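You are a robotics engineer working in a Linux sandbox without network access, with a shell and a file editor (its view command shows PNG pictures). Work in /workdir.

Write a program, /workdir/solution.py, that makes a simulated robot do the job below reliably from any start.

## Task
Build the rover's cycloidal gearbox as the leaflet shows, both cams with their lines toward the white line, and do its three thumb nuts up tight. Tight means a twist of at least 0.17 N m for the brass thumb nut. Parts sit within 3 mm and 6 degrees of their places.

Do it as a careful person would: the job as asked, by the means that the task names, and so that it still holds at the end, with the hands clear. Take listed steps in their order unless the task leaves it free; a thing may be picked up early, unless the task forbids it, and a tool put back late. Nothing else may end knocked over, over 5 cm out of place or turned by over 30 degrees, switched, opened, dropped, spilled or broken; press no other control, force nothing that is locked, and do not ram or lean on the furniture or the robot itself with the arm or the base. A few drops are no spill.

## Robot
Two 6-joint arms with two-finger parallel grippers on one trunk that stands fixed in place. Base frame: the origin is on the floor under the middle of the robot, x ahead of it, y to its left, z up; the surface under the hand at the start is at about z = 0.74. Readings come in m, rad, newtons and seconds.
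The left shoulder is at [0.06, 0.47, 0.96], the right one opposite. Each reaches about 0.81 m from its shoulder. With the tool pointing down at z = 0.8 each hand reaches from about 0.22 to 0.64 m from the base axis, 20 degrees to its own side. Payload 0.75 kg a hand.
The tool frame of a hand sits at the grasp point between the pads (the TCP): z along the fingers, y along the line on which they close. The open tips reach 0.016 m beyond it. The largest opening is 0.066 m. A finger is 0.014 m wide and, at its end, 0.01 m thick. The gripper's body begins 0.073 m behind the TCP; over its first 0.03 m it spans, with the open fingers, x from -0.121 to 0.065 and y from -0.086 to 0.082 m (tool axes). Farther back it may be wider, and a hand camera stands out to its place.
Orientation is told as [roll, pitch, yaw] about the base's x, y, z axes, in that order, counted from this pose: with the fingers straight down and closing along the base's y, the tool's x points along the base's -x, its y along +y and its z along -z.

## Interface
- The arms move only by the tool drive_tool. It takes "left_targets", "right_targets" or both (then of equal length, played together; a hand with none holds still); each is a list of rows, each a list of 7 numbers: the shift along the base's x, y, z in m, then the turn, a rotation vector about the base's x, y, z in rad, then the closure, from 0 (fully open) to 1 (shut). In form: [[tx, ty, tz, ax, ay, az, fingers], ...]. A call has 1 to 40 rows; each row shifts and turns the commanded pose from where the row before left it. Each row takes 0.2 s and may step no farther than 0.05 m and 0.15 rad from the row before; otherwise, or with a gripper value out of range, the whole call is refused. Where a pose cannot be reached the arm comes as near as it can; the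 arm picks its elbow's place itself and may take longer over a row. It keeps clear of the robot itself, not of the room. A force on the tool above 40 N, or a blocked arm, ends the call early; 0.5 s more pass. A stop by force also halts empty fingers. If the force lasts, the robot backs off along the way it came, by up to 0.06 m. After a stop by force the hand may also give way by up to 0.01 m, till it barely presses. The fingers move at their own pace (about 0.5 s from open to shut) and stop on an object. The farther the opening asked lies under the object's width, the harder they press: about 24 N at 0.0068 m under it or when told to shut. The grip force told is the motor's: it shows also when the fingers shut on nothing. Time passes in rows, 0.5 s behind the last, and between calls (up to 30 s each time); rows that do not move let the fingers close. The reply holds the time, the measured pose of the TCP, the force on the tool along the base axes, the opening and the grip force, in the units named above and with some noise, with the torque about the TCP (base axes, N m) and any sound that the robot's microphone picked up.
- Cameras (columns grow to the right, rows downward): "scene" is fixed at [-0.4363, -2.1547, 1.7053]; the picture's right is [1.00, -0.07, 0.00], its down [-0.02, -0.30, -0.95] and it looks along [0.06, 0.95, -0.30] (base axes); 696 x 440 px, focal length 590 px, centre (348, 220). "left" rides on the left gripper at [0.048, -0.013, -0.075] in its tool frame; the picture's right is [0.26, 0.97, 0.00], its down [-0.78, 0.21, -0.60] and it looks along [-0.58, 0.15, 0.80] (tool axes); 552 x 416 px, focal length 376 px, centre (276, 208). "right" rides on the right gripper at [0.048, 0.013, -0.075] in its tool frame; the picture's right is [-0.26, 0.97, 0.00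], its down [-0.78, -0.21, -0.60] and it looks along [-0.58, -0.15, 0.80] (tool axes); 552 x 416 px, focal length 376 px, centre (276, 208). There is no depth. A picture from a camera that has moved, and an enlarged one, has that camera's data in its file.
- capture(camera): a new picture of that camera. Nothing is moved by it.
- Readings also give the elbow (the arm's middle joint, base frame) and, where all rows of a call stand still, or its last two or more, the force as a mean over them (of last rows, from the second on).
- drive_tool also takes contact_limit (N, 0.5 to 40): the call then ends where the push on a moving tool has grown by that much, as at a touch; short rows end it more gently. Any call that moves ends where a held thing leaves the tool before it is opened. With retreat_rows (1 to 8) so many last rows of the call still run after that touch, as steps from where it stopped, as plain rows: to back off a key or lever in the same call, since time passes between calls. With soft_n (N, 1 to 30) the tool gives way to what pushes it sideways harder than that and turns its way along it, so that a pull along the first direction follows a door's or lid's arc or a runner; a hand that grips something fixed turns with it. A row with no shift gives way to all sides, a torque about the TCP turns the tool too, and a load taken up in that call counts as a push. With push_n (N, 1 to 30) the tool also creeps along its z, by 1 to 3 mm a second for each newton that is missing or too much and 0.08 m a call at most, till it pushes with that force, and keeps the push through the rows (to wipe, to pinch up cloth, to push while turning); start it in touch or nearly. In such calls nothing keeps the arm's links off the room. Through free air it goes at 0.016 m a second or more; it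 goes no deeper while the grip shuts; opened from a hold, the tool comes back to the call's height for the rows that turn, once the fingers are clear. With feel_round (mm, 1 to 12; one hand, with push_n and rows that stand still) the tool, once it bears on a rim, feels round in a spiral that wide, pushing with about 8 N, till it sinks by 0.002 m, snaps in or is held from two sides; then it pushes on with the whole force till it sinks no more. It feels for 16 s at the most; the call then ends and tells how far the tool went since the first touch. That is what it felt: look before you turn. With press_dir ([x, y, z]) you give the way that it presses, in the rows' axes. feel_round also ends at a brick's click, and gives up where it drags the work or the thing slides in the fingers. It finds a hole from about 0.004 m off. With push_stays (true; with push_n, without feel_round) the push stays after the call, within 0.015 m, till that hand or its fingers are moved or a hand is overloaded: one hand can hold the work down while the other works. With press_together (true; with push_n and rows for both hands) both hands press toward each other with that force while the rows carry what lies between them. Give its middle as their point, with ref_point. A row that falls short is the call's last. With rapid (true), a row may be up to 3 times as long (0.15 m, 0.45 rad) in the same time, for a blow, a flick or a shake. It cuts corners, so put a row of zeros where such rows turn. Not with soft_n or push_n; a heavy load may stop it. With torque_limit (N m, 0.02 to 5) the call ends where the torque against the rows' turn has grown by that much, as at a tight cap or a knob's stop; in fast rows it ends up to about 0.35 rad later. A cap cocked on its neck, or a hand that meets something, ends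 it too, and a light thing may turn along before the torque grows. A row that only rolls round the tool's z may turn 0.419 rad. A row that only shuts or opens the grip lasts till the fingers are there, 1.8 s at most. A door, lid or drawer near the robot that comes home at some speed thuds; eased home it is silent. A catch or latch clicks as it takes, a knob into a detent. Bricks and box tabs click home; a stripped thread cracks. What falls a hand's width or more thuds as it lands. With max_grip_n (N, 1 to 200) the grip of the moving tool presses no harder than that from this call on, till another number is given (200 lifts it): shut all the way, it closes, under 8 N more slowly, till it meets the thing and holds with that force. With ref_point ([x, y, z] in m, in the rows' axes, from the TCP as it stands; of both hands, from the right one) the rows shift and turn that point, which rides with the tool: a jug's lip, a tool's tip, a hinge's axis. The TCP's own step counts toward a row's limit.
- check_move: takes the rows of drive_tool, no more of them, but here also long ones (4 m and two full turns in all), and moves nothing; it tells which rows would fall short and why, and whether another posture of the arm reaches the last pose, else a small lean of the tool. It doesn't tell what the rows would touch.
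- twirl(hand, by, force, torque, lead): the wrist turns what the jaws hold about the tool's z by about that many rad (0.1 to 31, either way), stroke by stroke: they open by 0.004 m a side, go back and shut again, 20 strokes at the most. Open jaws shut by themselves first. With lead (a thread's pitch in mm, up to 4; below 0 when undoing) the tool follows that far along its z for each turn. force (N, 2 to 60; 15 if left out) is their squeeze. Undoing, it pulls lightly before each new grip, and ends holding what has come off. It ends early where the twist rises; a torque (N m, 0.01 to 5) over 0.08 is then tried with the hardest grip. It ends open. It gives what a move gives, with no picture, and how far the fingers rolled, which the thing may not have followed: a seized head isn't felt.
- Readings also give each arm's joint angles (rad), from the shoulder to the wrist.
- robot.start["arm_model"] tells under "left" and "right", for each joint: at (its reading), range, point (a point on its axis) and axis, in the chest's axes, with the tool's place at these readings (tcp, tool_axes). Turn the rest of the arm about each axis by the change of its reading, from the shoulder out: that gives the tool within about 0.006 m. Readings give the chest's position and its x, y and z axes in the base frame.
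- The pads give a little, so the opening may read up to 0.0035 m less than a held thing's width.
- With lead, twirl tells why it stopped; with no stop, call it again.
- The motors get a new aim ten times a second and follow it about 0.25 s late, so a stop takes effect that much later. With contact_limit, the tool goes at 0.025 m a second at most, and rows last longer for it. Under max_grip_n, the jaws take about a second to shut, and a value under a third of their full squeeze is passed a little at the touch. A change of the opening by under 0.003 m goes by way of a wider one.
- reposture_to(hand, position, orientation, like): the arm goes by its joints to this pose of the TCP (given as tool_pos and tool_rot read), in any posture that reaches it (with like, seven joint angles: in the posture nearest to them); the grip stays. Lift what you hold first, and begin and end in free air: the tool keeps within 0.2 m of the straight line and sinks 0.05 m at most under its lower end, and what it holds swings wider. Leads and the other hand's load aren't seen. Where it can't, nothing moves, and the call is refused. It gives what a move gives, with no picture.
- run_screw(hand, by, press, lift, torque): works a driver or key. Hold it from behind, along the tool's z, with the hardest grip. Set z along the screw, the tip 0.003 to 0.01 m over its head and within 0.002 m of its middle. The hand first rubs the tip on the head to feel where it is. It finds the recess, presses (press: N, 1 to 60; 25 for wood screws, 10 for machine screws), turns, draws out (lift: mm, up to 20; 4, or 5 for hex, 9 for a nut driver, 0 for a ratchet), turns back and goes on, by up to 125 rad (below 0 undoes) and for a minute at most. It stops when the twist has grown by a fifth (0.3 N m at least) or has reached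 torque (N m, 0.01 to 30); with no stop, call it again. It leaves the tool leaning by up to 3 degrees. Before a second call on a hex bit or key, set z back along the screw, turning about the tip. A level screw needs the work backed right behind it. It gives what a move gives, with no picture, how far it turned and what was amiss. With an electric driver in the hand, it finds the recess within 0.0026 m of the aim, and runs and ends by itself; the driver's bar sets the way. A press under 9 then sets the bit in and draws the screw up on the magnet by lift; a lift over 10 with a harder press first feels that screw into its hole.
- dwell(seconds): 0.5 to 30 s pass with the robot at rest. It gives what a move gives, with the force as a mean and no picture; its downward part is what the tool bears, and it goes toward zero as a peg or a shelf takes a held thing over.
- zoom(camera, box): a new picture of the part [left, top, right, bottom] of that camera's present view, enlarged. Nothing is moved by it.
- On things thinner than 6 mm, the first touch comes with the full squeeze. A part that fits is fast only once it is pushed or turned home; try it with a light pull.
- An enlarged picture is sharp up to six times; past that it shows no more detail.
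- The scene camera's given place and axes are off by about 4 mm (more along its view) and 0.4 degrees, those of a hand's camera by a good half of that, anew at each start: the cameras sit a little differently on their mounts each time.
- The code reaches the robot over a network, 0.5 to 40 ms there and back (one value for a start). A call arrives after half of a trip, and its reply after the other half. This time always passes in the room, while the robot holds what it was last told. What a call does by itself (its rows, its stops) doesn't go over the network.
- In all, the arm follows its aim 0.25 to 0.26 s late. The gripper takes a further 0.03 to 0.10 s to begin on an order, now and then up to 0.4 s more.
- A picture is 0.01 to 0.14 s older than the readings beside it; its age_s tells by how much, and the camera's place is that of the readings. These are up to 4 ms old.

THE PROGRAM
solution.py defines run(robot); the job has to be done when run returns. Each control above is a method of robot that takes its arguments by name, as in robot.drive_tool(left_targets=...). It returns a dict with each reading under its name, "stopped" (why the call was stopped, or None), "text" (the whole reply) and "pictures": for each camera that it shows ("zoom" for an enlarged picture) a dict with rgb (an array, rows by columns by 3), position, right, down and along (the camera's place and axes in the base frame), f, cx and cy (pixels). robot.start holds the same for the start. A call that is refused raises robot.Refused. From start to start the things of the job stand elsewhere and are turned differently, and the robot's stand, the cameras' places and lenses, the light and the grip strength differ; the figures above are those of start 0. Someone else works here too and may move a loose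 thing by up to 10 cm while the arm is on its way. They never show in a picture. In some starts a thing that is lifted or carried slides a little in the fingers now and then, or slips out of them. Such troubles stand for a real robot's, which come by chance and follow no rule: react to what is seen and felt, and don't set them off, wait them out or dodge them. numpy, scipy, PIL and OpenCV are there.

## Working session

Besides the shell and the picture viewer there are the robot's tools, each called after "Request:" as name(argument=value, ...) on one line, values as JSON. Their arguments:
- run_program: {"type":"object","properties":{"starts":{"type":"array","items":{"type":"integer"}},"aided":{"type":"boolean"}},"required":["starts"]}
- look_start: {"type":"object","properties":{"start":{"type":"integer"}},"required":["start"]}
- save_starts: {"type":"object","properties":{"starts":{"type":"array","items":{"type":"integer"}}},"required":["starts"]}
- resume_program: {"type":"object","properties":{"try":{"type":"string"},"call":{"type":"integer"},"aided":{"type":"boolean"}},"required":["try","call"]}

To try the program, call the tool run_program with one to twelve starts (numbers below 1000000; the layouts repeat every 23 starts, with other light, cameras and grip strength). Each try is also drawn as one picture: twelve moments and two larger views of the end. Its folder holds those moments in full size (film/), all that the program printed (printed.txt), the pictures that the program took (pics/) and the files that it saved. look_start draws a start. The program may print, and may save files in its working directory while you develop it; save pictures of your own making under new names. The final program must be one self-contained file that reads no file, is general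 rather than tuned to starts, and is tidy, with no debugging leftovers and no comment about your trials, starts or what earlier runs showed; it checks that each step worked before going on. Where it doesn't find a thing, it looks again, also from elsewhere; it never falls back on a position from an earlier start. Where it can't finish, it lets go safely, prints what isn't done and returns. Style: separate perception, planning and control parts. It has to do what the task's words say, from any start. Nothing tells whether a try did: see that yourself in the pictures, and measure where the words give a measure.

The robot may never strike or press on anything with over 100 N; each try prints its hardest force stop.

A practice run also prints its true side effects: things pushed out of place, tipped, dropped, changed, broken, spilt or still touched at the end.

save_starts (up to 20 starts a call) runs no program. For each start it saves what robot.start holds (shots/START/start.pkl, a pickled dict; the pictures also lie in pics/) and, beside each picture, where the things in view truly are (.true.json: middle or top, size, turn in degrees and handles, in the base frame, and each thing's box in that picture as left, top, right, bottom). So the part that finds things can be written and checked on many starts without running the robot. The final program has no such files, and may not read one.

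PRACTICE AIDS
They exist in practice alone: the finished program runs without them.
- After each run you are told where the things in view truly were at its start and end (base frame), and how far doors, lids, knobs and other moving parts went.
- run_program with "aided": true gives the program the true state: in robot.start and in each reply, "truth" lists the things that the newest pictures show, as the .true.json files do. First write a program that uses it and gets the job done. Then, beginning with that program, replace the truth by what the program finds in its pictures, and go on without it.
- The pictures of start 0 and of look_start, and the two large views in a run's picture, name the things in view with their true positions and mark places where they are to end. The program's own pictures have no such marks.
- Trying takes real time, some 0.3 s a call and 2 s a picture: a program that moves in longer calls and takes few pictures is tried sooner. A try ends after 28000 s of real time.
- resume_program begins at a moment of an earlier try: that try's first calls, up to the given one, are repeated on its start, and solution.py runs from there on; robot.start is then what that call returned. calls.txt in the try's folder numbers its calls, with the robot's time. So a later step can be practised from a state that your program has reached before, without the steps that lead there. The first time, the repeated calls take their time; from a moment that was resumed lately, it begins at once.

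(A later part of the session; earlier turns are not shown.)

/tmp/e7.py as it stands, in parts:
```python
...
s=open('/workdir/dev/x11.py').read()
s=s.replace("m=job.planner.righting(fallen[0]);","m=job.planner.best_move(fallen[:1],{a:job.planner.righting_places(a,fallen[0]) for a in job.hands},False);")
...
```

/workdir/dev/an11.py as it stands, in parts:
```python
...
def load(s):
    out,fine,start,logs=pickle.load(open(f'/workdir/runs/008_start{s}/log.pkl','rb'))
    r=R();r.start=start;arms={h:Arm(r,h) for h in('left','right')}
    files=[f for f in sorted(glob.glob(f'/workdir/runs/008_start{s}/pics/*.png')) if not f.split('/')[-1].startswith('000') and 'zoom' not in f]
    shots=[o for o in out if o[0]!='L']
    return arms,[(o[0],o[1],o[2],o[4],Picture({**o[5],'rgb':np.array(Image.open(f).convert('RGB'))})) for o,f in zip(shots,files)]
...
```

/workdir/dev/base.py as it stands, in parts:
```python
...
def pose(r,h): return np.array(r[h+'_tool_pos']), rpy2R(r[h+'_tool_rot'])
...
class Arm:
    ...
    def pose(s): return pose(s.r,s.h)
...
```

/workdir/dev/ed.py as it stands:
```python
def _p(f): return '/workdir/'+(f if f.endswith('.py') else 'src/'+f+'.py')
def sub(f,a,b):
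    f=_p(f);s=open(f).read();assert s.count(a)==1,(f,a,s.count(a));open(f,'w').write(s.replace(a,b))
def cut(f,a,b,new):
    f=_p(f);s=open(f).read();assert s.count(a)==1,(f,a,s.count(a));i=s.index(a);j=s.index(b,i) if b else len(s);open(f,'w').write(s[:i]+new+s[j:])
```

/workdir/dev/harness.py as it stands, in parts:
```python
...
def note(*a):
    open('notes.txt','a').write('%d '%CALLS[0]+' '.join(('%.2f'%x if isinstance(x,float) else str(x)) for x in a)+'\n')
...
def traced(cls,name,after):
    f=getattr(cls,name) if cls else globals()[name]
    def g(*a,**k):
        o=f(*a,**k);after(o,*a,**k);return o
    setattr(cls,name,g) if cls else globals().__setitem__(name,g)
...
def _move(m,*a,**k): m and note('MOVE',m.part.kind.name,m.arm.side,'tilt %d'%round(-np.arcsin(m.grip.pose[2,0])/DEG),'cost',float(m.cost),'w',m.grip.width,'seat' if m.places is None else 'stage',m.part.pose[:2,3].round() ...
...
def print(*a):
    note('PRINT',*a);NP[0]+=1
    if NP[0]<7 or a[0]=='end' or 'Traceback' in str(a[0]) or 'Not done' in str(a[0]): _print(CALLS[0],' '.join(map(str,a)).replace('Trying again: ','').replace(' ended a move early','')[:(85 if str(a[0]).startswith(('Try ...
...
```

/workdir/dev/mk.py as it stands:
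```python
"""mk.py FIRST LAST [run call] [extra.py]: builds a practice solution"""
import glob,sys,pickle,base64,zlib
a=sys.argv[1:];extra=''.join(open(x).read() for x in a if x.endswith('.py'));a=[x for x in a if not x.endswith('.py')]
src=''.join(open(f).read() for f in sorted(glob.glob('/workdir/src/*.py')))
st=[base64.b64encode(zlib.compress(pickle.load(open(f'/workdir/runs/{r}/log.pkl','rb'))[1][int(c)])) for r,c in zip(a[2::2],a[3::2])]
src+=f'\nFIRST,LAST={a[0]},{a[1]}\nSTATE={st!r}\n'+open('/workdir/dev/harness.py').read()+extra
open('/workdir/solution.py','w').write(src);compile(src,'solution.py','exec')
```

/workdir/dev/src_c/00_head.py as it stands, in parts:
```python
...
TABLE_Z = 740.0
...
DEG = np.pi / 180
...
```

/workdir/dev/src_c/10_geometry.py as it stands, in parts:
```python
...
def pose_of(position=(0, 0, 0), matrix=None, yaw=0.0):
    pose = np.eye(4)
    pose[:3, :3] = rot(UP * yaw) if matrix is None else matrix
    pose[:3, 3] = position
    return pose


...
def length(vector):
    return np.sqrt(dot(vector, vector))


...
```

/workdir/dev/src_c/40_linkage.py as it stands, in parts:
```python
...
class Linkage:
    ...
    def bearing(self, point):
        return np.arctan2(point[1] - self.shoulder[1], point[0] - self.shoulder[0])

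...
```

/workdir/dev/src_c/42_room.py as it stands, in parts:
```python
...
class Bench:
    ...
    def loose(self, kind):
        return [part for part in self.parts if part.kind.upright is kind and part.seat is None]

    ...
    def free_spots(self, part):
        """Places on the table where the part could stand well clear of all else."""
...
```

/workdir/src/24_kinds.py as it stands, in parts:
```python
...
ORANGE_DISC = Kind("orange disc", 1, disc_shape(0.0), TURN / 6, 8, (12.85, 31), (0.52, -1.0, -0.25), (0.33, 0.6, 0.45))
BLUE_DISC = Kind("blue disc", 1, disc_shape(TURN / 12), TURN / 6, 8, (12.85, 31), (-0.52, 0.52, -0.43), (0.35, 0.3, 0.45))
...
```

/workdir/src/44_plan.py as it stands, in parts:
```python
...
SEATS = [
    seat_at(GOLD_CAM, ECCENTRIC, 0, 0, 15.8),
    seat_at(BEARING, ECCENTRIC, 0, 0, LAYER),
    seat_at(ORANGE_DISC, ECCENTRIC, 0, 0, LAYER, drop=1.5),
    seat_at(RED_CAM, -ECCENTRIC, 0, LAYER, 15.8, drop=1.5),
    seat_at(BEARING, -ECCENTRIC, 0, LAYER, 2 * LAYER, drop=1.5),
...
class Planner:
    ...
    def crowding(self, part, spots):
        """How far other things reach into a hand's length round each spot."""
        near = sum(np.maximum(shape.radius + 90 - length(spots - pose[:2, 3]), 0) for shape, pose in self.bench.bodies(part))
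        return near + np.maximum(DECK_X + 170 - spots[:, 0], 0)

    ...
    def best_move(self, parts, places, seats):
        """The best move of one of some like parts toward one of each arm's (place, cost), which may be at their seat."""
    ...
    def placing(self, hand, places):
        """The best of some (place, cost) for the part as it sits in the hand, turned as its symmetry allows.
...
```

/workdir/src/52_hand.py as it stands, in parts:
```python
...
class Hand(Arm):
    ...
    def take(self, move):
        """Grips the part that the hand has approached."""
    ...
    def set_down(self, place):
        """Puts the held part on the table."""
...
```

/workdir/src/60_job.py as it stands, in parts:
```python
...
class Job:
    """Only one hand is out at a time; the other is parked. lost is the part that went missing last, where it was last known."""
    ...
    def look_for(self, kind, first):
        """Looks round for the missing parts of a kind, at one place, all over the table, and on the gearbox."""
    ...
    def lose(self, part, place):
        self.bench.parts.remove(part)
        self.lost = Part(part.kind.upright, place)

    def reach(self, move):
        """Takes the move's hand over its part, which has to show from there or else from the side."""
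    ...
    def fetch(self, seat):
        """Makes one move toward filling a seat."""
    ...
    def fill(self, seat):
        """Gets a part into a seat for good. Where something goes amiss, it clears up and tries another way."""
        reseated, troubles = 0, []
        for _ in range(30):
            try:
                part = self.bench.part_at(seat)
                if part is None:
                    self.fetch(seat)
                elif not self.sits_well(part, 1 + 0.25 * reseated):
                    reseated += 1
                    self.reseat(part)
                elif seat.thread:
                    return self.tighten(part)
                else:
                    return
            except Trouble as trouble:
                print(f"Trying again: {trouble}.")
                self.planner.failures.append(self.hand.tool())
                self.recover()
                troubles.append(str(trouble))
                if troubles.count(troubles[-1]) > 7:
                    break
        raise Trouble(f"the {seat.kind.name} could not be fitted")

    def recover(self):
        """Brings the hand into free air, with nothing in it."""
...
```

Request:
resume_program(try="047_start72", call=169, aided=true)

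```text
start 72: the program ran to its end; ended at 522 s after 52 calls; force stops 0; side effects: none; picture: runs/048_start72/film.png
truly, at the start (base frame, m): gold cam middle [0.406, 0.128, 0.744], turned 10.0 degrees; ball bearing middle [0.575, 0.052, 0.744], turned -144.0 degrees; orange lobed disc middle [0.641, 0.266, 0.744], turned 17.0 degrees; red cam middle [0.492, -0.303, 0.744], turned -90.0 degrees; ball bearing middle [0.349, -0.394, 0.744], turned 139.0 degrees; blue lobed disc middle [0.328, -0.157, 0.744], turned -130.0 degrees; white roller middle [0.669, 0.096, 0.751], turned 40.0 degrees; white roller middle [0.393, 0.172, 0.751], turned 180.0 degrees; white roller middle [0.435, 0.023, 0.751], turned -65.0 degrees; white roller middle [0.596, -0.038, 0.751], turned 68.0 degrees; white roller middle [0.446, 0.087, 0.751], turned -63.0 degrees; white roller middle [0.531, 0.167, 0.751], turned 27.0 degrees; white roller middle [0.468, 0.225, 0.751], turned 84.0 degrees; output hub middle [0.342, -0.029, 0.763], turned 32.0 degrees; green gearbox cover middle [0.546, -0.419, 0.744], turned -64.0 degrees; brass thumb nut middle [0.5, -0.212, 0.748], turned -102.0 degrees
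truly, at the end (base frame, m): ball bearing middle [0.575, 0.052, 0.744], turned -144.0 degrees; orange lobed disc middle [0.501, -0.102, 0.8], turned 30.0 degrees; red cam middle [0.492, -0.303, 0.744], turned -90.0 degrees; blue lobed disc middle [0.328, -0.157, 0.744], turned -130.0 degrees; white roller middle [0.435, 0.023, 0.751], turned -65.0 degrees; white roller middle [0.446, 0.087, 0.751], turned -63.0 degrees; output hub middle [0.342, -0.029, 0.763], turned 32.0 degrees; green gearbox cover middle [0.546, -0.419, 0.744], turned -64.0 degrees; brass thumb nut middle [0.5, -0.212, 0.748], turned -102.0 degrees; brass thumb nut middle [0.654, -0.123, 0.748], turned -111.0 degrees; brass thumb nut middle [0.348, -0.245, 0.748], turned -103.0 degrees
165 the orange disc is no longer where it was seen.
206 end 521.7 cpu 58 MB 343
```

```bash
cd /workdir && cut -c1-130 runs/048_start72/notes.txt | head -32
```

```text
0 RESUME [440.01]
155 STATE
158 LOOKAT [558. 175. 740.]
158  locate orange di 0.91 292 [4.27 5.26 0.04] 10.1 
160 LOOKAT [616. 264. 740.]
160  locate orange di 0.91 437 [ 0.36 -2.09  0.11] -0.2 
160 LOOKFOR orange disc [558.01 174.83] orange disc [616.56 262.19] False
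160 MOVE orange disc left tilt 6 cost 3.99 w 58.20 stage [617. 262.] t=385
162  locate orange di 0.20 857 [ 3.89 -8.42 -0.1 ] 17.7 
165 LOOKAT [617. 262. 740.]
165  locate orange di 0.11 441 [11.4  -6.39 -0.12] 4.7 
165 PRINT Trying again: the orange disc is no longer where it was seen.
168 LOOKAT [617. 262. 740.]
168  locate orange di 0.91 442 [ 4.28 -1.02  0.03] 10.0 
170 LOOKAT [673. 221. 740.]
170  locate orange di 0.93 438 [-1.03 -0.84  0.07] -0.3 
170 LOOKFOR orange disc [616.56 262.19] orange disc [672.37 220.13] False
170 MOVE orange disc left tilt 18 cost 4.54 w 58.20 stage [672. 220.] t=436
173  locate orange di 0.95 833 [1.42 0.86 0.6 ] 0.1 
175  locate orange di 0.92 824 [-0.17  0.01  0.29] 0.0 
176  inch [-0.5   0.27 -0.15] [-0.19  0.23  0.  ]
177  opening 0.00 57.00 32.90
178  held 0.98 754 [ 0.89  0.11 -0.98] [-0.03 -0.27  0.21]
180  held 1.00 752 [ 0.23 -0.04 -0.28] [-0.03  0.06 -0.04]
183  opening 60.70 61.20 0.10
184 MOVE orange disc right tilt 12 cost 2.39 w 58.20 seat [364.  73.] t=368
188  locate roller 0.91 343 [-0.8  -0.01 -0.02] 0.3 
188  locate orange di 0.98 733 [-0.1  -0.44 -0.28] -0.1 
190  locate orange di 0.99 677 [-0.24  0.06  0.06] 0.1 
191  inch [-0.51 -0.21 -0.63] [ 0.    0.34 -0.2 ]
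192  opening 0.00 57.00 32.80
193  held 0.99 701 [-0.19 -0.19  0.16] [ 0.12 -0.1  -0.12]
```

```bash
cd /workdir && cat > dev/x15.py <<'E'
def stand_up(job,kind):
    rest=kind.rests[1];P=job.planner
    for _ in range(4):
        part=job.bench.loose(kind)[0];places={}
        for arm in P.arms:
            spots=job.bench.free_spots(part);handy=np.argsort(abs(length(spots-arm.linkage.shoulder[:2])-450)/2+P.crowding(part,spots))[:5]
            places[arm]=[(pose_of((*s,TABLE_Z+0.3),yaw=arm.linkage.bearing(s)+y*DEG)@rest.frame,0) for s in spots[handy] for y in (-15,0,15,165,180,195)]
        move=P.best_move([part],places,False);_move(move)
        hand=job.reach(move);hand.take(move);hand.set_down(P.placing(hand,move.places));part.staged=part.kind is kind
        if part.kind is rest: job.lose(part,part.pose);note('STOOD');return
_fill=Job.fill
def fill(job,seat):
    n=SEATS.index(seat);kind=(ORANGE_DISC,BLUE_DISC)[n]
    try: stand_up(job,kind)
    except Trouble as t: print('stand failed',t);job.recover();return
    seat=next(s for s in SEATS if s.kind is kind)
    for _ in range(5):
        try:
            job.look_for(kind,job.lost.pose[:2,3]) if job.lost else None;job.lost=None
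            k=[p.kind.name for p in job.bench.loose(kind)];print('found',k)
            if k==[kind.name]: return
            job.fetch(seat)
        except Trouble as t: print('trouble',t);job.recover()
Job.fill=fill
traced(Hand,'topple',lambda *a:note('TOPPLED'))
E
python dev/mk.py 0 2 dev/x15.py
```

```text
(no output)
```

Request:
run_program(starts=[92,94,98,102], aided=true)

```text
start 92: the program ran to its end; ended at 370 s after 170 calls; force stops 0; side effects: none; picture: runs/049_start92/film.png
truly, at the start (base frame, m): ball bearing middle [0.329, -0.073, 0.744], turned 72.0 degrees; orange lobed disc middle [0.399, 0.292, 0.744], turned 38.0 degrees; red cam middle [0.395, -0.195, 0.744], turned -34.0 degrees; ball bearing middle [0.513, -0.304, 0.744], turned -61.0 degrees; blue lobed disc middle [0.49, -0.219, 0.744], turned 167.0 degrees; white roller middle [0.478, 0.301, 0.751], turned 126.0 degrees; white roller middle [0.567, 0.367, 0.751], turned 75.0 degrees; white roller middle [0.519, 0.246, 0.751], turned -129.0 degrees; white roller middle [0.321, 0.126, 0.751], turned 136.0 degrees; white roller middle [0.648, 0.239, 0.751], turned 3.0 degrees; white roller middle [0.373, 0.076, 0.751], turned -170.0 degrees; output hub middle [0.431, 0.158, 0.763], turned -77.0 degrees; green gearbox cover middle [0.402, -0.416, 0.744], turned 160.0 degrees; brass thumb nut middle [0.607, 0.016, 0.748], turned -168.0 degrees; brass thumb nut middle [0.362, 0.18, 0.748], turned 2.0 degrees; brass thumb nut middle [0.325, -0.122, 0.748], turned -126.0 degrees
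truly, at the end (base frame, m): orange lobed disc middle [0.376, 0.289, 0.744], turned 166.0 degrees; ball bearing middle [0.513, -0.304, 0.744], turned -61.0 degrees; blue lobed disc middle [0.464, -0.254, 0.744], turned 104.0 degrees; white roller middle [0.321, 0.126, 0.751], turned 136.0 degrees; white roller middle [0.373, 0.076, 0.751], turned -170.0 degrees; output hub middle [0.431, 0.158, 0.763], turned -77.0 degrees; green gearbox cover middle [0.402, -0.416, 0.744], turned 160.0 degrees; brass thumb nut middle [0.362, 0.18, 0.748], turned 2.0 degrees; brass thumb nut middle [0.325, -0.122, 0.748], turned -126.0 degrees
108 18 parts [450.55 -45.63]
127 found ['fallen90_e disc']
137 found ['orange disc']
157 found ['fallen90_e disc']
167 found ['blue disc']
170 end 369.9 cpu 75 MB 299

start 94: the program ran to its end; ended at 375 s after 175 calls; force stops 0; side effects: none; picture: runs/049_start94/film.png
truly, at the start (base frame, m): ball bearing middle [0.311, 0.227, 0.744], turned -4.0 degrees; orange lobed disc middle [0.534, 0.255, 0.744], turned 12.0 degrees; red cam middle [0.469, -0.22, 0.744], turned -19.0 degrees; ball bearing middle [0.378, -0.254, 0.744], turned 85.0 degrees; blue lobed disc middle [0.304, -0.284, 0.744], turned -112.0 degrees; white roller middle [0.367, 0.311, 0.751], turned -167.0 degrees; white roller middle [0.434, 0.126, 0.751], turned 0.0 degrees; white roller middle [0.327, 0.167, 0.751], turned 9.0 degrees; white roller middle [0.288, -0.142, 0.751], turned 135.0 degrees; white roller middle [0.514, -0.056, 0.751], turned -162.0 degrees; white roller middle [0.522, 0.335, 0.751], turned 3.0 degrees; output hub middle [0.315, 0.073, 0.763], turned -178.0 degrees; green gearbox cover middle [0.498,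 -0.336, 0.744], turned -99.0 degrees; brass thumb nut middle [0.531, -0.145, 0.748], turned 50.0 degrees; brass thumb nut middle [0.281, -0.359, 0.748], turned 124.0 degrees; brass thumb nut middle [0.283, -0.032, 0.748], turned -81.0 degrees
truly, at the end (base frame, m): gold cam middle [0.521, 0.011, 0.744], turned 159.0 degrees; orange lobed disc middle [0.382, -0.433, 0.744], turned 174.0 degrees; ball bearing middle [0.378, -0.254, 0.744], turned 85.0 degrees; blue lobed disc middle [0.379, -0.325, 0.744], turned 114.0 degrees; white roller middle [0.288, -0.142, 0.751], turned 135.0 degrees; white roller middle [0.514, -0.056, 0.751], turned -162.0 degrees; output hub middle [0.315, 0.073, 0.763], turned -178.0 degrees; green gearbox cover middle [0.498, -0.336, 0.744], turned -99.0 degrees; brass thumb nut middle [0.531, -0.145, 0.748], turned 50.0 degrees; brass thumb nut middle [0.281, -0.359, 0.748], turned 124.0 degrees; brass thumb nut middle [0.283, -0.032, 0.748], turned -81.0 degrees
99 18 parts [397.45 -93.56]
134 found ['fallen90_e disc']
144 found ['orange disc']
163 found ['fallen90_e disc']
173 found ['blue disc']
175 end 374.5 cpu 73 MB 298

start 98: the program ran to its end; ended at 414 s after 181 calls; force stops 0; side effects: none; picture: runs/049_start98/film.png
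truly, at the start (base frame, m): ball bearing middle [0.382, 0.226, 0.744], turned 31.0 degrees; ball bearing middle [0.351, 0.173, 0.744], turned -103.0 degrees; blue lobed disc middle [0.479, -0.147, 0.744], turned -53.0 degrees; white roller middle [0.397, 0.274, 0.751], turned 4.0 degrees; white roller middle [0.429, 0.163, 0.751], turned 78.0 degrees; white roller middle [0.513, 0.293, 0.751], turned 148.0 degrees; white roller middle [0.387, 0.363, 0.751], turned -27.0 degrees; output hub middle [0.533, 0.044, 0.763], turned -148.0 degrees; green gearbox cover middle [0.395, -0.323, 0.744], turned -25.0 degrees; brass thumb nut middle [0.332, 0.291, 0.748], turned -104.0 degrees; gearbox leaflet middle [0.696, -0.005, 0.873], turned -94.0 degrees
truly, at the end (base frame, m): gold cam middle [0.487, 0.133, 0.744], turned 136.0 degrees; ball bearing middle [0.382, 0.226, 0.744], turned 31.0 degrees; orange lobed disc middle [0.378, -0.194, 0.744], turned 127.0 degrees; red cam middle [0.235, -0.152, 0.744], turned -43.0 degrees; ball bearing middle [0.351, 0.173, 0.744], turned -103.0 degrees; blue lobed disc middle [0.472, 0.312, 0.744], turned -65.0 degrees; white roller middle [0.397, 0.274, 0.751], turned 4.0 degrees; white roller middle [0.429, 0.163, 0.751], turned 78.0 degrees; white roller middle [0.513, 0.293, 0.751], turned 148.0 degrees; white roller middle [0.543, 0.189, 0.751], turned -11.0 degrees; white roller middle [0.387, 0.363, 0.751], turned -27.0 degrees; output hub middle [0.533, 0.044, 0.763], turned -148.0 degrees; green gearbox cover middle [0.395, -0.323, 0.744], turned -25.0 degrees; brass thumb nut middle [0.332, 0.291, 0.748], turned -104.0 degrees; brass thumb nut middle [0.285, -0.091, 0.748], turned -63.0 degrees
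99 18 parts [400.76   0.91]
135 found ['orange disc']
168 found ['fallen90_e disc']
178 found ['blue disc']
181 end 413.9 cpu 77 MB 365

start 102: the program ran to its end; ended at 354 s after 163 calls; force stops 0; side effects: none; picture: runs/049_start102/film.png
truly, at the start (base frame, m): gold cam middle [0.509, 0.299, 0.744], turned 17.0 degrees; ball bearing middle [0.657, 0.125, 0.744], turned -75.0 degrees; orange lobed disc middle [0.481, 0.191, 0.744], turned 85.0 degrees; red cam middle [0.561, -0.203, 0.744], turned 47.0 degrees; ball bearing middle [0.367, -0.128, 0.744], turned 96.0 degrees; blue lobed disc middle [0.466, -0.206, 0.744], turned 22.0 degrees; white roller middle [0.514, 0.391, 0.751], turned -92.0 degrees; white roller middle [0.469, 0.259, 0.751], turned 55.0 degrees; white roller middle [0.412, 0.082, 0.751], turned 39.0 degrees; white roller middle [0.589, 0.252, 0.751], turned 141.0 degrees; white roller middle [0.418, 0.25, 0.751], turned 106.0 degrees; output hub middle [0.664, -0.073, 0.763], turned 172.0 degrees; green gearbox cover middle [0.654, -0.352, 0.744], turned -148.0 degrees; brass thumb nut middle [0.354, -0.279, 0.748], turned -102.0 degrees; brass thumb nut middle [0.385, -0.048, 0.748], turned 31.0 degrees; brass thumb nut middle [0.668, -0.141, 0.748], turned 21.0 degrees
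truly, at the end (base frame, m): orange lobed disc middle [0.396, 0.167, 0.744], turned -29.0 degrees; blue lobed disc middle [0.362, -0.209, 0.744], turned 159.0 degrees; white roller middle [0.412, 0.082, 0.751], turned 39.0 degrees; white roller middle [0.355, 0.075, 0.751], turned 112.0 degrees; output hub middle [0.664, -0.073, 0.763], turned 172.0 degrees; green gearbox cover middle [0.654, -0.352, 0.744], turned -148.0 degrees; brass thumb nut middle [0.354, -0.279, 0.748], turned -102.0 degrees; brass thumb nut middle [0.385, -0.048, 0.748], turned 31.0 degrees; brass thumb nut middle [0.668, -0.141, 0.748], turned 21.0 degrees
99 18 parts [497.17   4.53]
132 found ['fallen90_e disc']
142 found ['orange disc']
152 stand failed the blue disc cannot be put down as it sits in the fingers
163 end 354.0 cpu 61 MB 297
```

```bash
cd /workdir && python - <<'E'
import glob,pickle,numpy as np
for r in sorted(glob.glob('runs/03[89]_*')+glob.glob('runs/04[1247]_*')):
    try: L,S=pickle.load(open(r+'/log.pkl','rb'))
    except Exception as e: continue
    H=None;prev=None;part=None
    for l in L:
        if l[0]=='look': H=l[9];part=l[7]
        if l[0]=='call':
            o=l[4]
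            if o.get('stopped') and 'left the tool' in o['stopped']:
                side='left' if 'left_targets' in l[3] else 'right';rows=l[3][side+'_targets']
                p=np.array(o[side+'_tool_pos'])*1000;q=np.array(prev[side+'_tool_pos'])*1000
                print(r[5:],part,o['stopped'][11:17],'of',len(rows),'from',(q-H[:3,3]).round(),'at',(p-H[:3,3]).round(),'t',o['time_s'])
            if 'left_tool_pos' in o and 'right_tool_pos' in o: prev=o
            elif prev: prev={**prev,**o}
E
```

```text
038_start0 orange disc row 9  of 31 from [-36. 338. -38.] at [-23. 308.  78.] t 414.1
038_start7 blue disc row 9  of 19 from [-131.  -74.  -39.] at [-96. -57.  80.] t 578.2
038_start9 blue disc row 9  of 16 from [-130. -132.  -36.] at [-70. -83.  80.] t 544.8
039_start2 thumb nut row 9  of 14 from [132. -53. -34.] at [106. -22.  86.] t 1300.2
039_start28 thumb nut row 9  of 14 from [ -92. -121.  -33.] at [-12. -67.  87.] t 841.1
039_start33 cover row 9  of 20 from [ 135. -417.  -38.] at [ 118. -293.   80.] t 1036.2
039_start33 cover row 9  of 22 from [ 136. -446.  -39.] at [ 135. -386.   82.] t 1063.9
039_start33 thumb nut row 9  of 17 from [-144. -286.  -31.] at [ -81. -199.   96.] t 2335.1
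041_start28 cover row 10 of 18 from [-126. -259.  -38.] at [ -81. -174.   91.] t 240.6
042_start51 orange disc row 10 of 21 from [ 66. 172. -40.] at [-19.  72.  78.] t 345.8
042_start51 thumb nut row 9  of 15 from [ -94. -121.  -33.] at [-53. -91.  89.] t 909.5
047_start72 orange disc row 9  of 22 from [131. 373. -40.] at [ 57. 288.  82.] t 362.9
047_start79 orange disc row 8  of 24 from [-34. 183. -36.] at [-29. 147.  82.] t 305.6
```

```bash
cd /workdir && cat src/36_calibration.py && sed -n 1,40p src/40_linkage.py && grep -n '"""\|#' src/10_geometry.py src/30_fit.py src/40_linkage.py | cut -d: -f3- | cut -c1-170; python -m pyflakes --version 2>&1 | head -1
```

```text
# ======================================================================================
# Perception: where the hands and their cameras truly are
# ======================================================================================

class Calibration:
    """Finds the arms' joint offsets, the cameras' mounts and the housing's place from sightings.

    The unknowns are six offsets and a nudge of the mount for each arm, then the housing's x, y and yaw."""

    def __init__(self, arms):
        self.arms, self.sightings = list(arms), []
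        self.values = np.zeros(27)
        self.prior = 1 / np.r_[np.tile([0.02, 0.025, 0.025, 0.06, 0.06, 0.06, 2.5, 2.5, 2.5, 0.006, 0.006, 0.006], 2), 1e4, 1e4, 1e2] ** 2
        self.housing = None

    def add_fingers(self, arm, fit):
        self._add(arm, None, inverse(arm.mount) @ fit.pose, fit, spread(0.1, lean=0.003, yaw=0.003))

    def add_housing(self, arm, camera, fit):
        if self.housing is None:
            self.values[24:] = (*fit.pose[:2, 3], yaw_of(fit.pose))
        self._add(arm, arm.joints, inverse(camera) @ fit.pose, fit, spread(0.3, lean=0.003, yaw=0.002))

    def _add(self, arm, joints, seen, fit, floor):
        information = np.linalg.inv(np.linalg.inv(fit.information + 1e-9 * floor) + np.linalg.inv(floor))
        self.sightings.append((arm, joints, seen, information))
        for _ in range(3):
            normal, pull = np.diag(self.prior), -self.prior * self.values
            for sighting in self.sightings:
                miss, rates = self._miss(*sighting[:3])
                weight = sighting[3] / (1 + miss @ sighting[3] @ miss / 30)
                normal, pull = normal + rates.T @ weight @ rates, pull - rates.T @ weight @ miss
            self.values += np.linalg.solve(normal, pull)
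        for number, each in enumerate(self.arms):
            each.offsets, each.mount = self.values[12 * number:][:6].copy(), nudged(each.given_mount, self.values[12 * number + 6:][:6])
        if any(sighting[1] is not None for sighting in self.sightings):
            self.housing = pose_of((*self.values[24:26], PLATE_Z), yaw=self.values[26])

    def _miss(self, arm, joints, seen):
        """How far a sighting lies from where the unknowns put it, and how they change that."""
        first, rates = 12 * self.arms.index(arm), np.zeros((6, 27))
        tool, jacobian, true = np.eye(4), np.zeros((6, 6)), np.eye(4)
        if joints is not None:
            tool, jacobian = arm.linkage.forward(joints + self.values[first:first + 6])
            true = pose_of((*self.values[24:26], PLATE_Z), yaw=self.values[26])
            rates[[0, 1, 5], [24, 25, 26]] = -1
        camera = tool @ nudged(arm.given_mount, self.values[first + 6:first + 12])
        pose = camera @ seen
        for columns, twists, origin in ((first, jacobian, tool), (first + 6, np.kron(np.eye(2), tool[:3, :3]), camera)):
            rates[:, columns:columns + 6] = twists
            rates[:3, columns:columns + 6] += np.cross(twists[3:].T, pose[:3, 3] - origin[:3, 3]).T
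        return difference(pose, true), rates


# ======================================================================================
# Planning: an arm's reach
# ======================================================================================

FINGERS_DOWN = np.diag([-1.0, 1.0, -1.0])
MOVING_JOINTS = [0, 1, 3, 4, 5, 6]
WAIST, SHOULDER, ELBOW, FOREARM, WRIST, ROLL = range(6)
MAX_OPENING = 66.0
MAX_STRETCH = 592.0


def hand_turn(heading, tilt, roll=0.0):
    """The tool's axes with its tip tilted toward a heading; without roll, the camera is on the low side."""
    return rot(UP * heading) @ rot([0, -tilt, 0]) @ rot(UP * roll) @ FINGERS_DOWN


class Linkage:
    """The arm's kinematics, from the model that the robot tells."""

    def __init__(self, model, chest):
        self.rest = np.array(model["at"])[MOVING_JOINTS]
        self.limits = np.array(model["range"])[MOVING_JOINTS]
        self.points = apply(chest, np.array(model["point"])[MOVING_JOINTS] * 1000)
        axes = np.array(model["axis"])[MOVING_JOINTS] @ chest[:3, :3].T
        self.axes = axes / length(axes)[:, None]
        self.tool = chest @ pose_of(np.array(model["tcp"]) * 1000, rot(rotvec(np.array(model["tool_axes"], float).T)))
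        self.shoulder, self.roll_sense = self.points[SHOULDER], np.sign(self.axes[ROLL] @ self.tool[:3, 2])
        self.hand_length = length(self.tool[:3, 3] - self.points[WRIST])

    def forward(self, joints):
        """The tool's pose and its Jacobian."""
        turn, shift, axes, points = np.eye(3), np.zeros(3), np.empty((6, 3)), np.empty((6, 3))
        for k in range(6):
            axes[k], points[k] = turn @ self.axes[k], turn @ self.points[k] + shift
            turn = turn @ rot(self.axes[k] * (joints[k] - self.rest[k]))
            shift = points[k] - turn @ self.points[k]
        pose = pose_of(shift, turn) @ self.tool
        return pose, np.vstack([np.cross(axes, pose[:3, 3] - points).T, axes.T])

    def solve(self, pose, joints):
# ======================================================================================
# Geometry
# ======================================================================================
    """The pose shifted by step[:3] and turned about its own origin by step[3:], in the outer axes."""
    """The step that nudges start into pose."""
# ======================================================================================
# Perception: fitting a shape's edges to pictures
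# ======================================================================================
    """A picture with its lens data; free marks the pixels that no finger covers."""
        """For eight directions of an edge's normal, how clearly such an edge shows at each pixel."""
    information: np.ndarray     # what the pictures alone tell, as an inverse covariance of a nudge
    score: float                # the share of the edges in view that were found
    count: int                  # how many edge points were in view
    """The edge points of a shape that one picture can show."""
        """Pixels, unit normals and depths of the points."""
        """Finds for each point the likeliest edge along its normal, some width pixels from it at most."""
        """Each point's distance in pixels to its edge, and how a nudge of the pose moves the point."""
    """The inverse covariance of a nudge, from standard deviations."""
    """Refines a pose on (picture, camera pose) views. The prior holds it to the expected pose."""
    """The pose, shifted by up to reach and turned by one of the rotation vectors, whose edges show best.
    It shifts level with the table, or else across the line of sight."""
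# ======================================================================================
# Planning: an arm's reach
# ======================================================================================
    """The tool's axes with its tip tilted toward a heading; without roll, the camera is on the low side."""
    """The arm's kinematics, from the model that the robot tells."""
        """The tool's pose and its Jacobian."""
        """The joint angles for a pose, found from the given ones on; None where there are none."""
        """Joint angles for a pose with the elbow up, well clear of limits and singular postures; else None."""
        """How awkward each of many poses is for the arm; infinite where it cannot take the pose."""
        """How far gravity bends each joint from its command."""
python3.13: No module named pyflakes
```

```bash
cd /workdir && cat > /tmp/e.py <<'E'
import sys;sys.path.insert(0,'/workdir/dev')
from ed import *
sub('60_job','''    except Trouble as trouble:
        print(f"Stopping''','''    except Exception as trouble:
        print(f"Stopping''')
E
python /tmp/e.py && python dev/mk.py 0 15 && tail -5 src/60_job.py
```

```text
        print(f"Stopping: {trouble}. Not done: {', '.join(seat.kind.name for seat in pending)}.")
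    try:
        job.stand_back()
    except Trouble as trouble:
        print(f"The hands are not clear: {trouble}.")
```

Request:
run_program(starts=[93,95,96,97,99,100,101,103,115,117], aided=true)

```text
start 93: the program ran to its end; ended at 953 s after 498 calls; force stops 0; side effects: none; picture: runs/050_start93/film.png
truly, at the start (base frame, m): gold cam middle [0.549, -0.134, 0.744], turned 163.0 degrees; orange lobed disc middle [0.321, 0.289, 0.744], turned -61.0 degrees; red cam middle [0.401, 0.188, 0.744], turned 38.0 degrees; ball bearing middle [0.368, -0.289, 0.744], turned 153.0 degrees; blue lobed disc middle [0.489, -0.212, 0.744], turned 93.0 degrees; white roller middle [0.451, 0.128, 0.751], turned -108.0 degrees; white roller middle [0.56, 0.127, 0.751], turned 87.0 degrees; white roller middle [0.644, 0.238, 0.751], turned -99.0 degrees; white roller middle [0.475, 0.312, 0.751], turned 172.0 degrees; white roller middle [0.373, 0.015, 0.751], turned -149.0 degrees; white roller middle [0.525, 0.119, 0.751], turned 98.0 degrees; white roller middle [0.44, 0.212, 0.751], turned -47.0 degrees; output hub middle [0.516, 0.239, 0.763], turned -120.0 degrees; green gearbox cover middle [0.55, -0.373, 0.744], turned -162.0 degrees; brass thumb nut middle [0.367, -0.048, 0.748], turned -79.0 degrees; brass thumb nut middle [0.422, 0.283, 0.748], turned -63.0 degrees
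truly, at the end (base frame, m): orange lobed disc middle [0.5, -0.002, 0.8], turned -151.0 degrees; blue lobed disc middle [0.499, 0.003, 0.808], turned 87.0 degrees; white roller middle [0.529, -0.023, 0.807], turned 89.0 degrees; white roller middle [0.517, 0.034, 0.807], turned -82.0 degrees; white roller middle [0.5, -0.038, 0.807], turned -150.0 degrees; white roller middle [0.537, 0.008, 0.807], turned 89.0 degrees; output hub middle [0.499, 0.0, 0.821], turned -152.0 degrees; green gearbox cover middle [0.505, 0.01, 0.822], turned 150.0 degrees; brass thumb nut middle [0.613, 0.042, 0.748], turned -166.0 degrees
150 18 parts [501.42  -4.13]
498 end 952.8 cpu 151 MB 345

start 95: the program ran to its end; ended at 1226 s after 601 calls; force stops 0; side effects: none; picture: runs/050_start95/film.png
truly, at the start (base frame, m): gold cam middle [0.406, 0.128, 0.744], turned 10.0 degrees; ball bearing middle [0.575, 0.053, 0.744], turned -144.0 degrees; orange lobed disc middle [0.641, 0.266, 0.744], turned 17.0 degrees; red cam middle [0.492, -0.302, 0.744], turned -90.0 degrees; ball bearing middle [0.349, -0.394, 0.744], turned 139.0 degrees; blue lobed disc middle [0.328, -0.157, 0.744], turned -130.0 degrees; white roller middle [0.669, 0.096, 0.751], turned 40.0 degrees; white roller middle [0.393, 0.172, 0.751], turned 180.0 degrees; white roller middle [0.435, 0.023, 0.751], turned -65.0 degrees; white roller middle [0.596, -0.038, 0.751], turned 68.0 degrees; white roller middle [0.446, 0.087, 0.751], turned -63.0 degrees; white roller middle [0.531, 0.167, 0.751], turned 27.0 degrees; white roller middle [0.468, 0.225, 0.751], turned 84.0 degrees; output hub middle [0.342, -0.029, 0.763], turned 32.0 degrees; green gearbox cover middle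 [0.546, -0.418, 0.744], turned -64.0 degrees; brass thumb nut middle [0.5, -0.211, 0.748], turned -102.0 degrees
truly, at the end (base frame, m): white roller middle [0.47, -0.124, 0.807], turned -37.0 degrees; output hub middle [0.499, -0.1, 0.821], turned -32.0 degrees; green gearbox cover middle [0.488, -0.1, 0.822], turned -90.0 degrees; brass thumb nut middle [0.5, -0.211, 0.748], turned -102.0 degrees; brass thumb nut middle [0.348, -0.245, 0.748], turned -103.0 degrees
109 18 parts [ 499.07 -105.92]
233 the ball bearing is no longer where it was seen.
526 the output hub sticks on its way down.
553 the output hub sticks on its way down.
601 end 1226.0 cpu 240 MB 353

start 96: the program ran to its end; ended at 828 s after 442 calls; force stops 0; side effects: none; picture: runs/050_start96/film.png
truly, at the start (base frame, m): gold cam middle [0.514, -0.139, 0.744], turned 120.0 degrees; ball bearing middle [0.517, 0.305, 0.744], turned 77.0 degrees; orange lobed disc middle [0.608, 0.347, 0.744], turned -136.0 degrees; red cam middle [0.576, -0.065, 0.744], turned 104.0 degrees; ball bearing middle [0.326, -0.233, 0.744], turned -58.0 degrees; blue lobed disc middle [0.59, -0.154, 0.744], turned -34.0 degrees; white roller middle [0.386, 0.344, 0.751], turned 66.0 degrees; white roller middle [0.367, 0.145, 0.751], turned 104.0 degrees; white roller middle [0.405, 0.146, 0.751], turned -99.0 degrees; white roller middle [0.391, 0.187, 0.751], turned -65.0 degrees; white roller middle [0.65, 0.107, 0.751], turned -21.0 degrees; white roller middle [0.502, 0.175, 0.751], turned 115.0 degrees; white roller middle [0.312, 0.379, 0.751], turned -18.0 degrees; output hub middle [0.411, 0.453, 0.763], turned 39.0 degrees; green gearbox cover middle [0.488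, -0.374, 0.744], turned -36.0 degrees; brass thumb nut middle [0.626, 0.246, 0.748], turned 41.0 degrees
truly, at the end (base frame, m): orange lobed disc middle [0.45, -0.001, 0.8], turned -152.0 degrees; blue lobed disc middle [0.45, 0.003, 0.808], turned 27.0 degrees; white roller middle [0.467, 0.034, 0.807], turned -15.0 degrees; white roller middle [0.487, 0.009, 0.807], turned -124.0 degrees; white roller middle [0.42, -0.023, 0.807], turned -25.0 degrees; white roller middle [0.45, -0.038, 0.807], turned 88.0 degrees; white roller middle [0.48, -0.023, 0.807], turned 58.0 degrees; output hub middle [0.45, 0.001, 0.821], turned -32.0 degrees; green gearbox cover middle [0.439, 0.001, 0.822], turned -90.0 degrees
106 18 parts [444.95   1.02]
155 the orange disc cannot be put down as it sits in the fingers.
442 end 828.4 cpu 140 MB 310

start 97: the program ran to its end; ended at 849 s after 457 calls; force stops 0; side effects: none; picture: runs/050_start97/film.png
truly, at the start (base frame, m): gold cam middle [0.507, 0.317, 0.744], turned -7.0 degrees; ball bearing middle [0.319, -0.024, 0.744], turned -19.0 degrees; orange lobed disc middle [0.528, 0.162, 0.744], turned -102.0 degrees; red cam middle [0.511, -0.175, 0.744], turned 24.0 degrees; ball bearing middle [0.382, 0.198, 0.744], turned 167.0 degrees; blue lobed disc middle [0.587, 0.053, 0.744], turned -120.0 degrees; white roller middle [0.439, 0.364, 0.751], turned 36.0 degrees; white roller middle [0.385, 0.343, 0.751], turned 54.0 degrees; white roller middle [0.555, 0.354, 0.751], turned 91.0 degrees; white roller middle [0.352, 0.425, 0.751], turned 160.0 degrees; white roller middle [0.308, 0.042, 0.751], turned 147.0 degrees; output hub middle [0.491, 0.258, 0.763], turned 169.0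 degrees; green gearbox cover middle [0.388, -0.284, 0.744], turned 126.0 degrees; brass thumb nut middle [0.444, 0.132, 0.748], turned -64.0 degrees; brass thumb nut middle [0.361, -0.128, 0.748], turned 85.0 degrees; brass thumb nut middle [0.61, -0.073, 0.748], turned 171.0 degrees
truly, at the end (base frame, m): orange lobed disc middle [0.45, -0.001, 0.8], turned -152.0 degrees; blue lobed disc middle [0.45, 0.002, 0.808], turned -32.0 degrees; white roller middle [0.48, -0.024, 0.807], turned -177.0 degrees; white roller middle [0.433, 0.035, 0.807], turned 4.0 degrees; white roller middle [0.487, 0.008, 0.807], turned 64.0 degrees; white roller middle [0.42, -0.023, 0.807], turned 179.0 degrees; white roller middle [0.467, 0.034, 0.807], turned 76.0 degrees; white roller middle [0.45, -0.038, 0.807], turned 177.0 degrees; output hub middle [0.449, 0.0, 0.821], turned 149.0 degrees; green gearbox cover middle [0.455, 0.009, 0.822], turned 150.0 degrees; brass thumb nut middle [0.361, -0.128, 0.748], turned 85.0 degrees; brass thumb nut middle [0.61, -0.073, 0.748], turned 171.0 degrees
108 18 parts [452.46  -5.46]
150 the orange disc is no longer where it was seen.
457 end 849.1 cpu 141 MB 342

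start 99: the program ran to its end; ended at 951 s after 492 calls; force stops 0; side effects: none; picture: runs/050_start99/film.png
truly, at the start (base frame, m): gold cam middle [0.538, 0.048, 0.744], turned 42.0 degrees; ball bearing middle [0.455, 0.174, 0.744], turned 10.0 degrees; orange lobed disc middle [0.249, 0.114, 0.744], turned -106.0 degrees; red cam middle [0.456, -0.286, 0.744], turned -20.0 degrees; ball bearing middle [0.312, -0.316, 0.744], turned -124.0 degrees; blue lobed disc middle [0.261, -0.166, 0.744], turned 90.0 degrees; white roller middle [0.337, 0.231, 0.751], turned -95.0 degrees; white roller middle [0.291, 0.238, 0.751], turned -32.0 degrees; white roller middle [0.31, 0.294, 0.751], turned 162.0 degrees; white roller middle [0.393, 0.042, 0.751], turned -70.0 degrees; white roller middle [0.434, 0.314, 0.751], turned 150.0 degrees; white roller middle [0.46, 0.038, 0.751], turned -62.0 degrees; white roller middle [0.529, 0.13, 0.751], turned 55.0 degrees; output hub middle [0.541, -0.038, 0.763], turned -91.0 degrees; green gearbox cover middle [0.432, -0.457, 0.744], turned -67.0 degrees; brass thumb nut middle [0.327, 0.076, 0.748], turned -170.0 degrees
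truly, at the end (base frame, m): white roller middle [0.37, -0.124, 0.807], turned -22.0 degrees; output hub middle [0.399, -0.1, 0.821], turned -91.0 degrees; green gearbox cover middle [0.388, -0.101, 0.822], turned -90.0 degrees; brass thumb nut middle [0.542, -0.23, 0.748], turned 12.0 degrees; brass thumb nut middle [0.29, -0.034, 0.748], turned -133.0 degrees
97 18 parts [401.2  -98.29]
249 the roller is no longer where it was seen.
492 end 951.4 cpu 159 MB 301

start 100: the program ran to its end; ended at 846 s after 441 calls; force stops 0; side effects: none; picture: runs/050_start100/film.png
truly, at the start (base frame, m): ball bearing middle [0.356, 0.251, 0.744], turned 107.0 degrees; orange lobed disc middle [0.588, -0.071, 0.744], turned -73.0 degrees; ball bearing middle [0.358, -0.258, 0.744], turned 82.0 degrees; blue lobed disc middle [0.357, -0.364, 0.744], turned 171.0 degrees; white roller middle [0.42, 0.096, 0.751], turned 88.0 degrees; white roller middle [0.426, 0.359, 0.751], turned -13.0 degrees; white roller middle [0.411, 0.15, 0.751], turned -10.0 degrees; white roller middle [0.292, 0.266, 0.751], turned 25.0 degrees; white roller middle [0.563, 0.057, 0.751], turned 70.0 degrees; white roller middle [0.404, 0.211, 0.751], turned 165.0 degrees; white roller middle [0.4, 0.312, 0.751], turned -62.0 degrees; output hub middle [0.48, 0.255, 0.763], turned 92.0 degrees; green gearbox cover middle [0.518, -0.406, 0.744], turned -64.0 degrees; brass thumb nut middle [0.399, -0.19, 0.748], turned 14.0 degrees; brass thumb nut middle [0.573, -0.168, 0.748], turned 177.0 degrees; brass thumb nut middle [0.357, 0.075, 0.748], turned 20.0 degrees
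truly, at the end (base frame, m): orange lobed disc middle [0.449, -0.052, 0.8], turned 89.0 degrees; blue lobed disc middle [0.45, -0.047, 0.808], turned -31.0 degrees; white roller middle [0.45, -0.088, 0.807], turned 94.0 degrees; white roller middle [0.467, -0.016, 0.807], turned -75.0 degrees; white roller middle [0.487, -0.042, 0.807], turned 75.0 degrees; white roller middle [0.48, -0.074, 0.807], turned 162.0 degrees; output hub middle [0.449, -0.05, 0.821], turned 29.0 degrees; green gearbox cover middle [0.438, -0.05, 0.822], turned -90.0 degrees; brass thumb nut middle [0.399, -0.19, 0.748], turned 14.0 degrees
101 18 parts [452.33 -52.16]
441 end 845.5 cpu 141 MB 310

start 101: the program ran to its end; ended at 840 s after 452 calls; force stops 0; side effects: none; picture: runs/050_start101/film.png
truly, at the start (base frame, m): gold cam middle [0.351, 0.038, 0.744], turned -59.0 degrees; ball bearing middle [0.379, -0.08, 0.744], turned -158.0 degrees; orange lobed disc middle [0.525, 0.405, 0.744], turned 57.0 degrees; red cam middle [0.608, -0.127, 0.744], turned 27.0 degrees; ball bearing middle [0.537, -0.115, 0.744], turned -133.0 degrees; blue lobed disc middle [0.403, -0.229, 0.744], turned 87.0 degrees; white roller middle [0.454, 0.359, 0.751], turned 22.0 degrees; white roller middle [0.372, 0.25, 0.751], turned 106.0 degrees; white roller middle [0.407, 0.324, 0.751], turned 169.0 degrees; white roller middle [0.374, 0.204, 0.751], turned 27.0 degrees; white roller middle [0.434, 0.407, 0.751], turned 80.0 degrees; white roller middle [0.572, 0.242, 0.751], turned -76.0 degrees; white roller middle [0.527, 0.319, 0.751], turned -152.0 degrees; output hub middle [0.432, 0.471, 0.763], turned -92.0 degrees; green gearbox cover middle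 [0.517, -0.291, 0.744], turned 90.0 degrees; brass thumb nut middle [0.598, 0.369, 0.748], turned -17.0 degrees
truly, at the end (base frame, m): blue lobed disc middle [0.5, 0.052, 0.808], turned 89.0 degrees; white roller middle [0.483, 0.085, 0.807], turned 90.0 degrees; white roller middle [0.463, 0.059, 0.807], turned 177.0 degrees; white roller middle [0.47, 0.026, 0.807], turned 86.0 degrees; white roller middle [0.517, 0.085, 0.807], turned 130.0 degrees; output hub middle [0.5, 0.05, 0.821], turned -91.0 degrees; green gearbox cover middle [0.505, 0.06, 0.822], turned 150.0 degrees; brass thumb nut middle [0.478, 0.21, 0.748], turned 95.0 degrees
106 18 parts [497.88  50.92]
452 end 840.4 cpu 136 MB 343

start 103: the program ran to its end; ended at 782 s after 427 calls; force stops 0; side effects: none; picture: runs/050_start103/film.png
truly, at the start (base frame, m): orange lobed disc middle [0.354, 0.291, 0.744], turned 173.0 degrees; red cam middle [0.533, -0.199, 0.744], turned 100.0 degrees; ball bearing middle [0.562, -0.077, 0.744], turned -115.0 degrees; blue lobed disc middle [0.347, -0.078, 0.744], turned -147.0 degrees; white roller middle [0.351, 0.186, 0.751], turned 133.0 degrees; white roller middle [0.323, 0.433, 0.751], turned 150.0 degrees; white roller middle [0.395, 0.36, 0.751], turned 19.0 degrees; white roller middle [0.361, 0.486, 0.751], turned 155.0 degrees; white roller middle [0.315, 0.106, 0.751], turned -157.0 degrees; white roller middle [0.529, 0.317, 0.751], turned -12.0 degrees; output hub middle [0.58, 0.115, 0.763], turned 127.0 degrees; green gearbox cover middle [0.431, -0.228, 0.744], turned -112.0 degrees; brass thumb nut middle [0.297, 0.027, 0.748], turned 154.0 degrees; brass thumb nut middle [0.475, 0.322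, 0.748], turned -23.0 degrees; brass thumb nut middle [0.489, -0.12, 0.748], turned 81.0 degrees
truly, at the end (base frame, m): orange lobed disc middle [0.45, 0.049, 0.8], turned 90.0 degrees; blue lobed disc middle [0.45, 0.053, 0.808], turned -151.0 degrees; white roller middle [0.48, 0.026, 0.807], turned 146.0 degrees; white roller middle [0.467, 0.084, 0.807], turned -37.0 degrees; white roller middle [0.487, 0.058, 0.807], turned 5.0 degrees; white roller middle [0.45, 0.012, 0.807], turned -121.0 degrees; output hub middle [0.45, 0.05, 0.821], turned 150.0 degrees; green gearbox cover middle [0.455, 0.059, 0.822], turned 150.0 degrees; brass thumb nut middle [0.489, -0.12, 0.748], turned 81.0 degrees
101 18 parts [450.41  49.22]
427 end 781.9 cpu 122 MB 327

start 115: the program ran to its end; ended at 2353 s after 1094 calls; force stops 0; side effects: none; picture: runs/050_start115/film.png
truly, at the start (base frame, m): ball bearing middle [0.329, -0.073, 0.744], turned 72.0 degrees; orange lobed disc middle [0.399, 0.292, 0.744], turned 38.0 degrees; red cam middle [0.395, -0.195, 0.744], turned -34.0 degrees; ball bearing middle [0.513, -0.304, 0.744], turned -61.0 degrees; blue lobed disc middle [0.49, -0.219, 0.744], turned 167.0 degrees; white roller middle [0.478, 0.301, 0.751], turned 126.0 degrees; white roller middle [0.567, 0.367, 0.751], turned 75.0 degrees; white roller middle [0.519, 0.246, 0.751], turned -129.0 degrees; white roller middle [0.321, 0.126, 0.751], turned 136.0 degrees; white roller middle [0.548, 0.122, 0.751], turned -97.0 degrees; white roller middle [0.648, 0.239, 0.751], turned 3.0 degrees; white roller middle [0.373, 0.076, 0.751], turned -170.0 degrees; output hub middle [0.431, 0.158, 0.763], turned -77.0 degrees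; green gearbox cover middle [0.402, -0.416, 0.744], turned 160.0 degrees; brass thumb nut middle [0.607, 0.016, 0.748], turned -168.0 degrees; brass thumb nut middle [0.362, 0.18, 0.748], turned 2.0 degrees
truly, at the end (base frame, m): ball bearing middle [0.45, -0.048, 0.808], turned 1.0 degrees; orange lobed disc middle [0.45, -0.053, 0.8], turned 30.0 degrees; red cam middle [0.45, -0.048, 0.808], turned -88.0 degrees; ball bearing middle [0.45, -0.053, 0.8], turned -45.0 degrees; blue lobed disc middle [0.45, -0.048, 0.808], turned 149.0 degrees; white roller middle [0.433, -0.016, 0.807], turned 109.0 degrees; white roller middle [0.413, -0.041, 0.807], turned 77.0 degrees; white roller middle [0.466, -0.016, 0.807], turned 175.0 degrees; white roller middle [0.487, -0.041, 0.807], turned 59.0 degrees; white roller middle [0.42, -0.074, 0.807], turned -103.0 degrees; white roller middle [0.48, -0.074, 0.807], turned -84.0 degrees; white roller middle [0.45, -0.088, 0.807], turned 178.0 degrees; output hub middle [0.534, 0.233, 0.76], turned -30.0 degrees; green gearbox cover middle [0.402, -0.416, 0.744], turned 160.0 degrees; brass thumb nut middle [0.607, 0.016, 0.748], turned -168.0 degrees; brass thumb nut middle [0.362, 0.18, 0.748], turned 2.0 degrees
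104 18 parts [450.21 -46.31]
178 the orange disc has swung in the fingers.
416 the left arm: stopped in row 8 (left hand): the held thing left the tool; the command
551 no output hub is to be seen.
631 no output hub is to be seen.
711 no output hub is to be seen.
1094 Not done the output hub could not be fitted

start 117: the program ran to its end; ended at 961 s after 491 calls; force stops 0; side effects: none; picture: runs/050_start117/film.png
truly, at the start (base frame, m): ball bearing middle [0.311, 0.227, 0.744], turned -4.0 degrees; orange lobed disc middle [0.534, 0.255, 0.744], turned 12.0 degrees; red cam middle [0.469, -0.22, 0.744], turned -19.0 degrees; ball bearing middle [0.378, -0.255, 0.744], turned 85.0 degrees; blue lobed disc middle [0.304, -0.284, 0.744], turned -112.0 degrees; white roller middle [0.367, 0.311, 0.751], turned -167.0 degrees; white roller middle [0.435, 0.126, 0.751], turned 0.0 degrees; white roller middle [0.327, 0.167, 0.751], turned 9.0 degrees; white roller middle [0.26, 0.151, 0.751], turned -19.0 degrees; white roller middle [0.288, -0.142, 0.751], turned 135.0 degrees; white roller middle [0.514, -0.056, 0.751], turned -162.0 degrees; white roller middle [0.522, 0.334, 0.751], turned 3.0 degrees; output hub middle [0.315, 0.073, 0.763], turned -178.0 degrees; green gearbox cover middle [0.498, -0.336, 0.744], turned -99.0 degrees; brass thumb nut middle [0.531, -0.146, 0.748], turned 50.0 degrees; brass thumb nut middle [0.281, -0.359, 0.748], turned 124.0 degrees
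truly, at the end (base frame, m): orange lobed disc middle [0.4, -0.102, 0.8], turned 89.0 degrees; white roller middle [0.37, -0.124, 0.807], turned -89.0 degrees; white roller middle [0.4, -0.138, 0.807], turned -133.0 degrees; output hub middle [0.399, -0.1, 0.821], turned 148.0 degrees; green gearbox cover middle [0.389, -0.1, 0.822], turned -90.0 degrees; brass thumb nut middle [0.531, -0.146, 0.748], turned 50.0 degrees; brass thumb nut middle [0.281, -0.359, 0.748], turned 124.0 degrees; brass thumb nut middle [0.283, -0.032, 0.748], turned -81.0 degrees
112 18 parts [397.73 -94.05]
209 the red cam is no longer where it was seen.
491 end 960.7 cpu 172 MB 294
```

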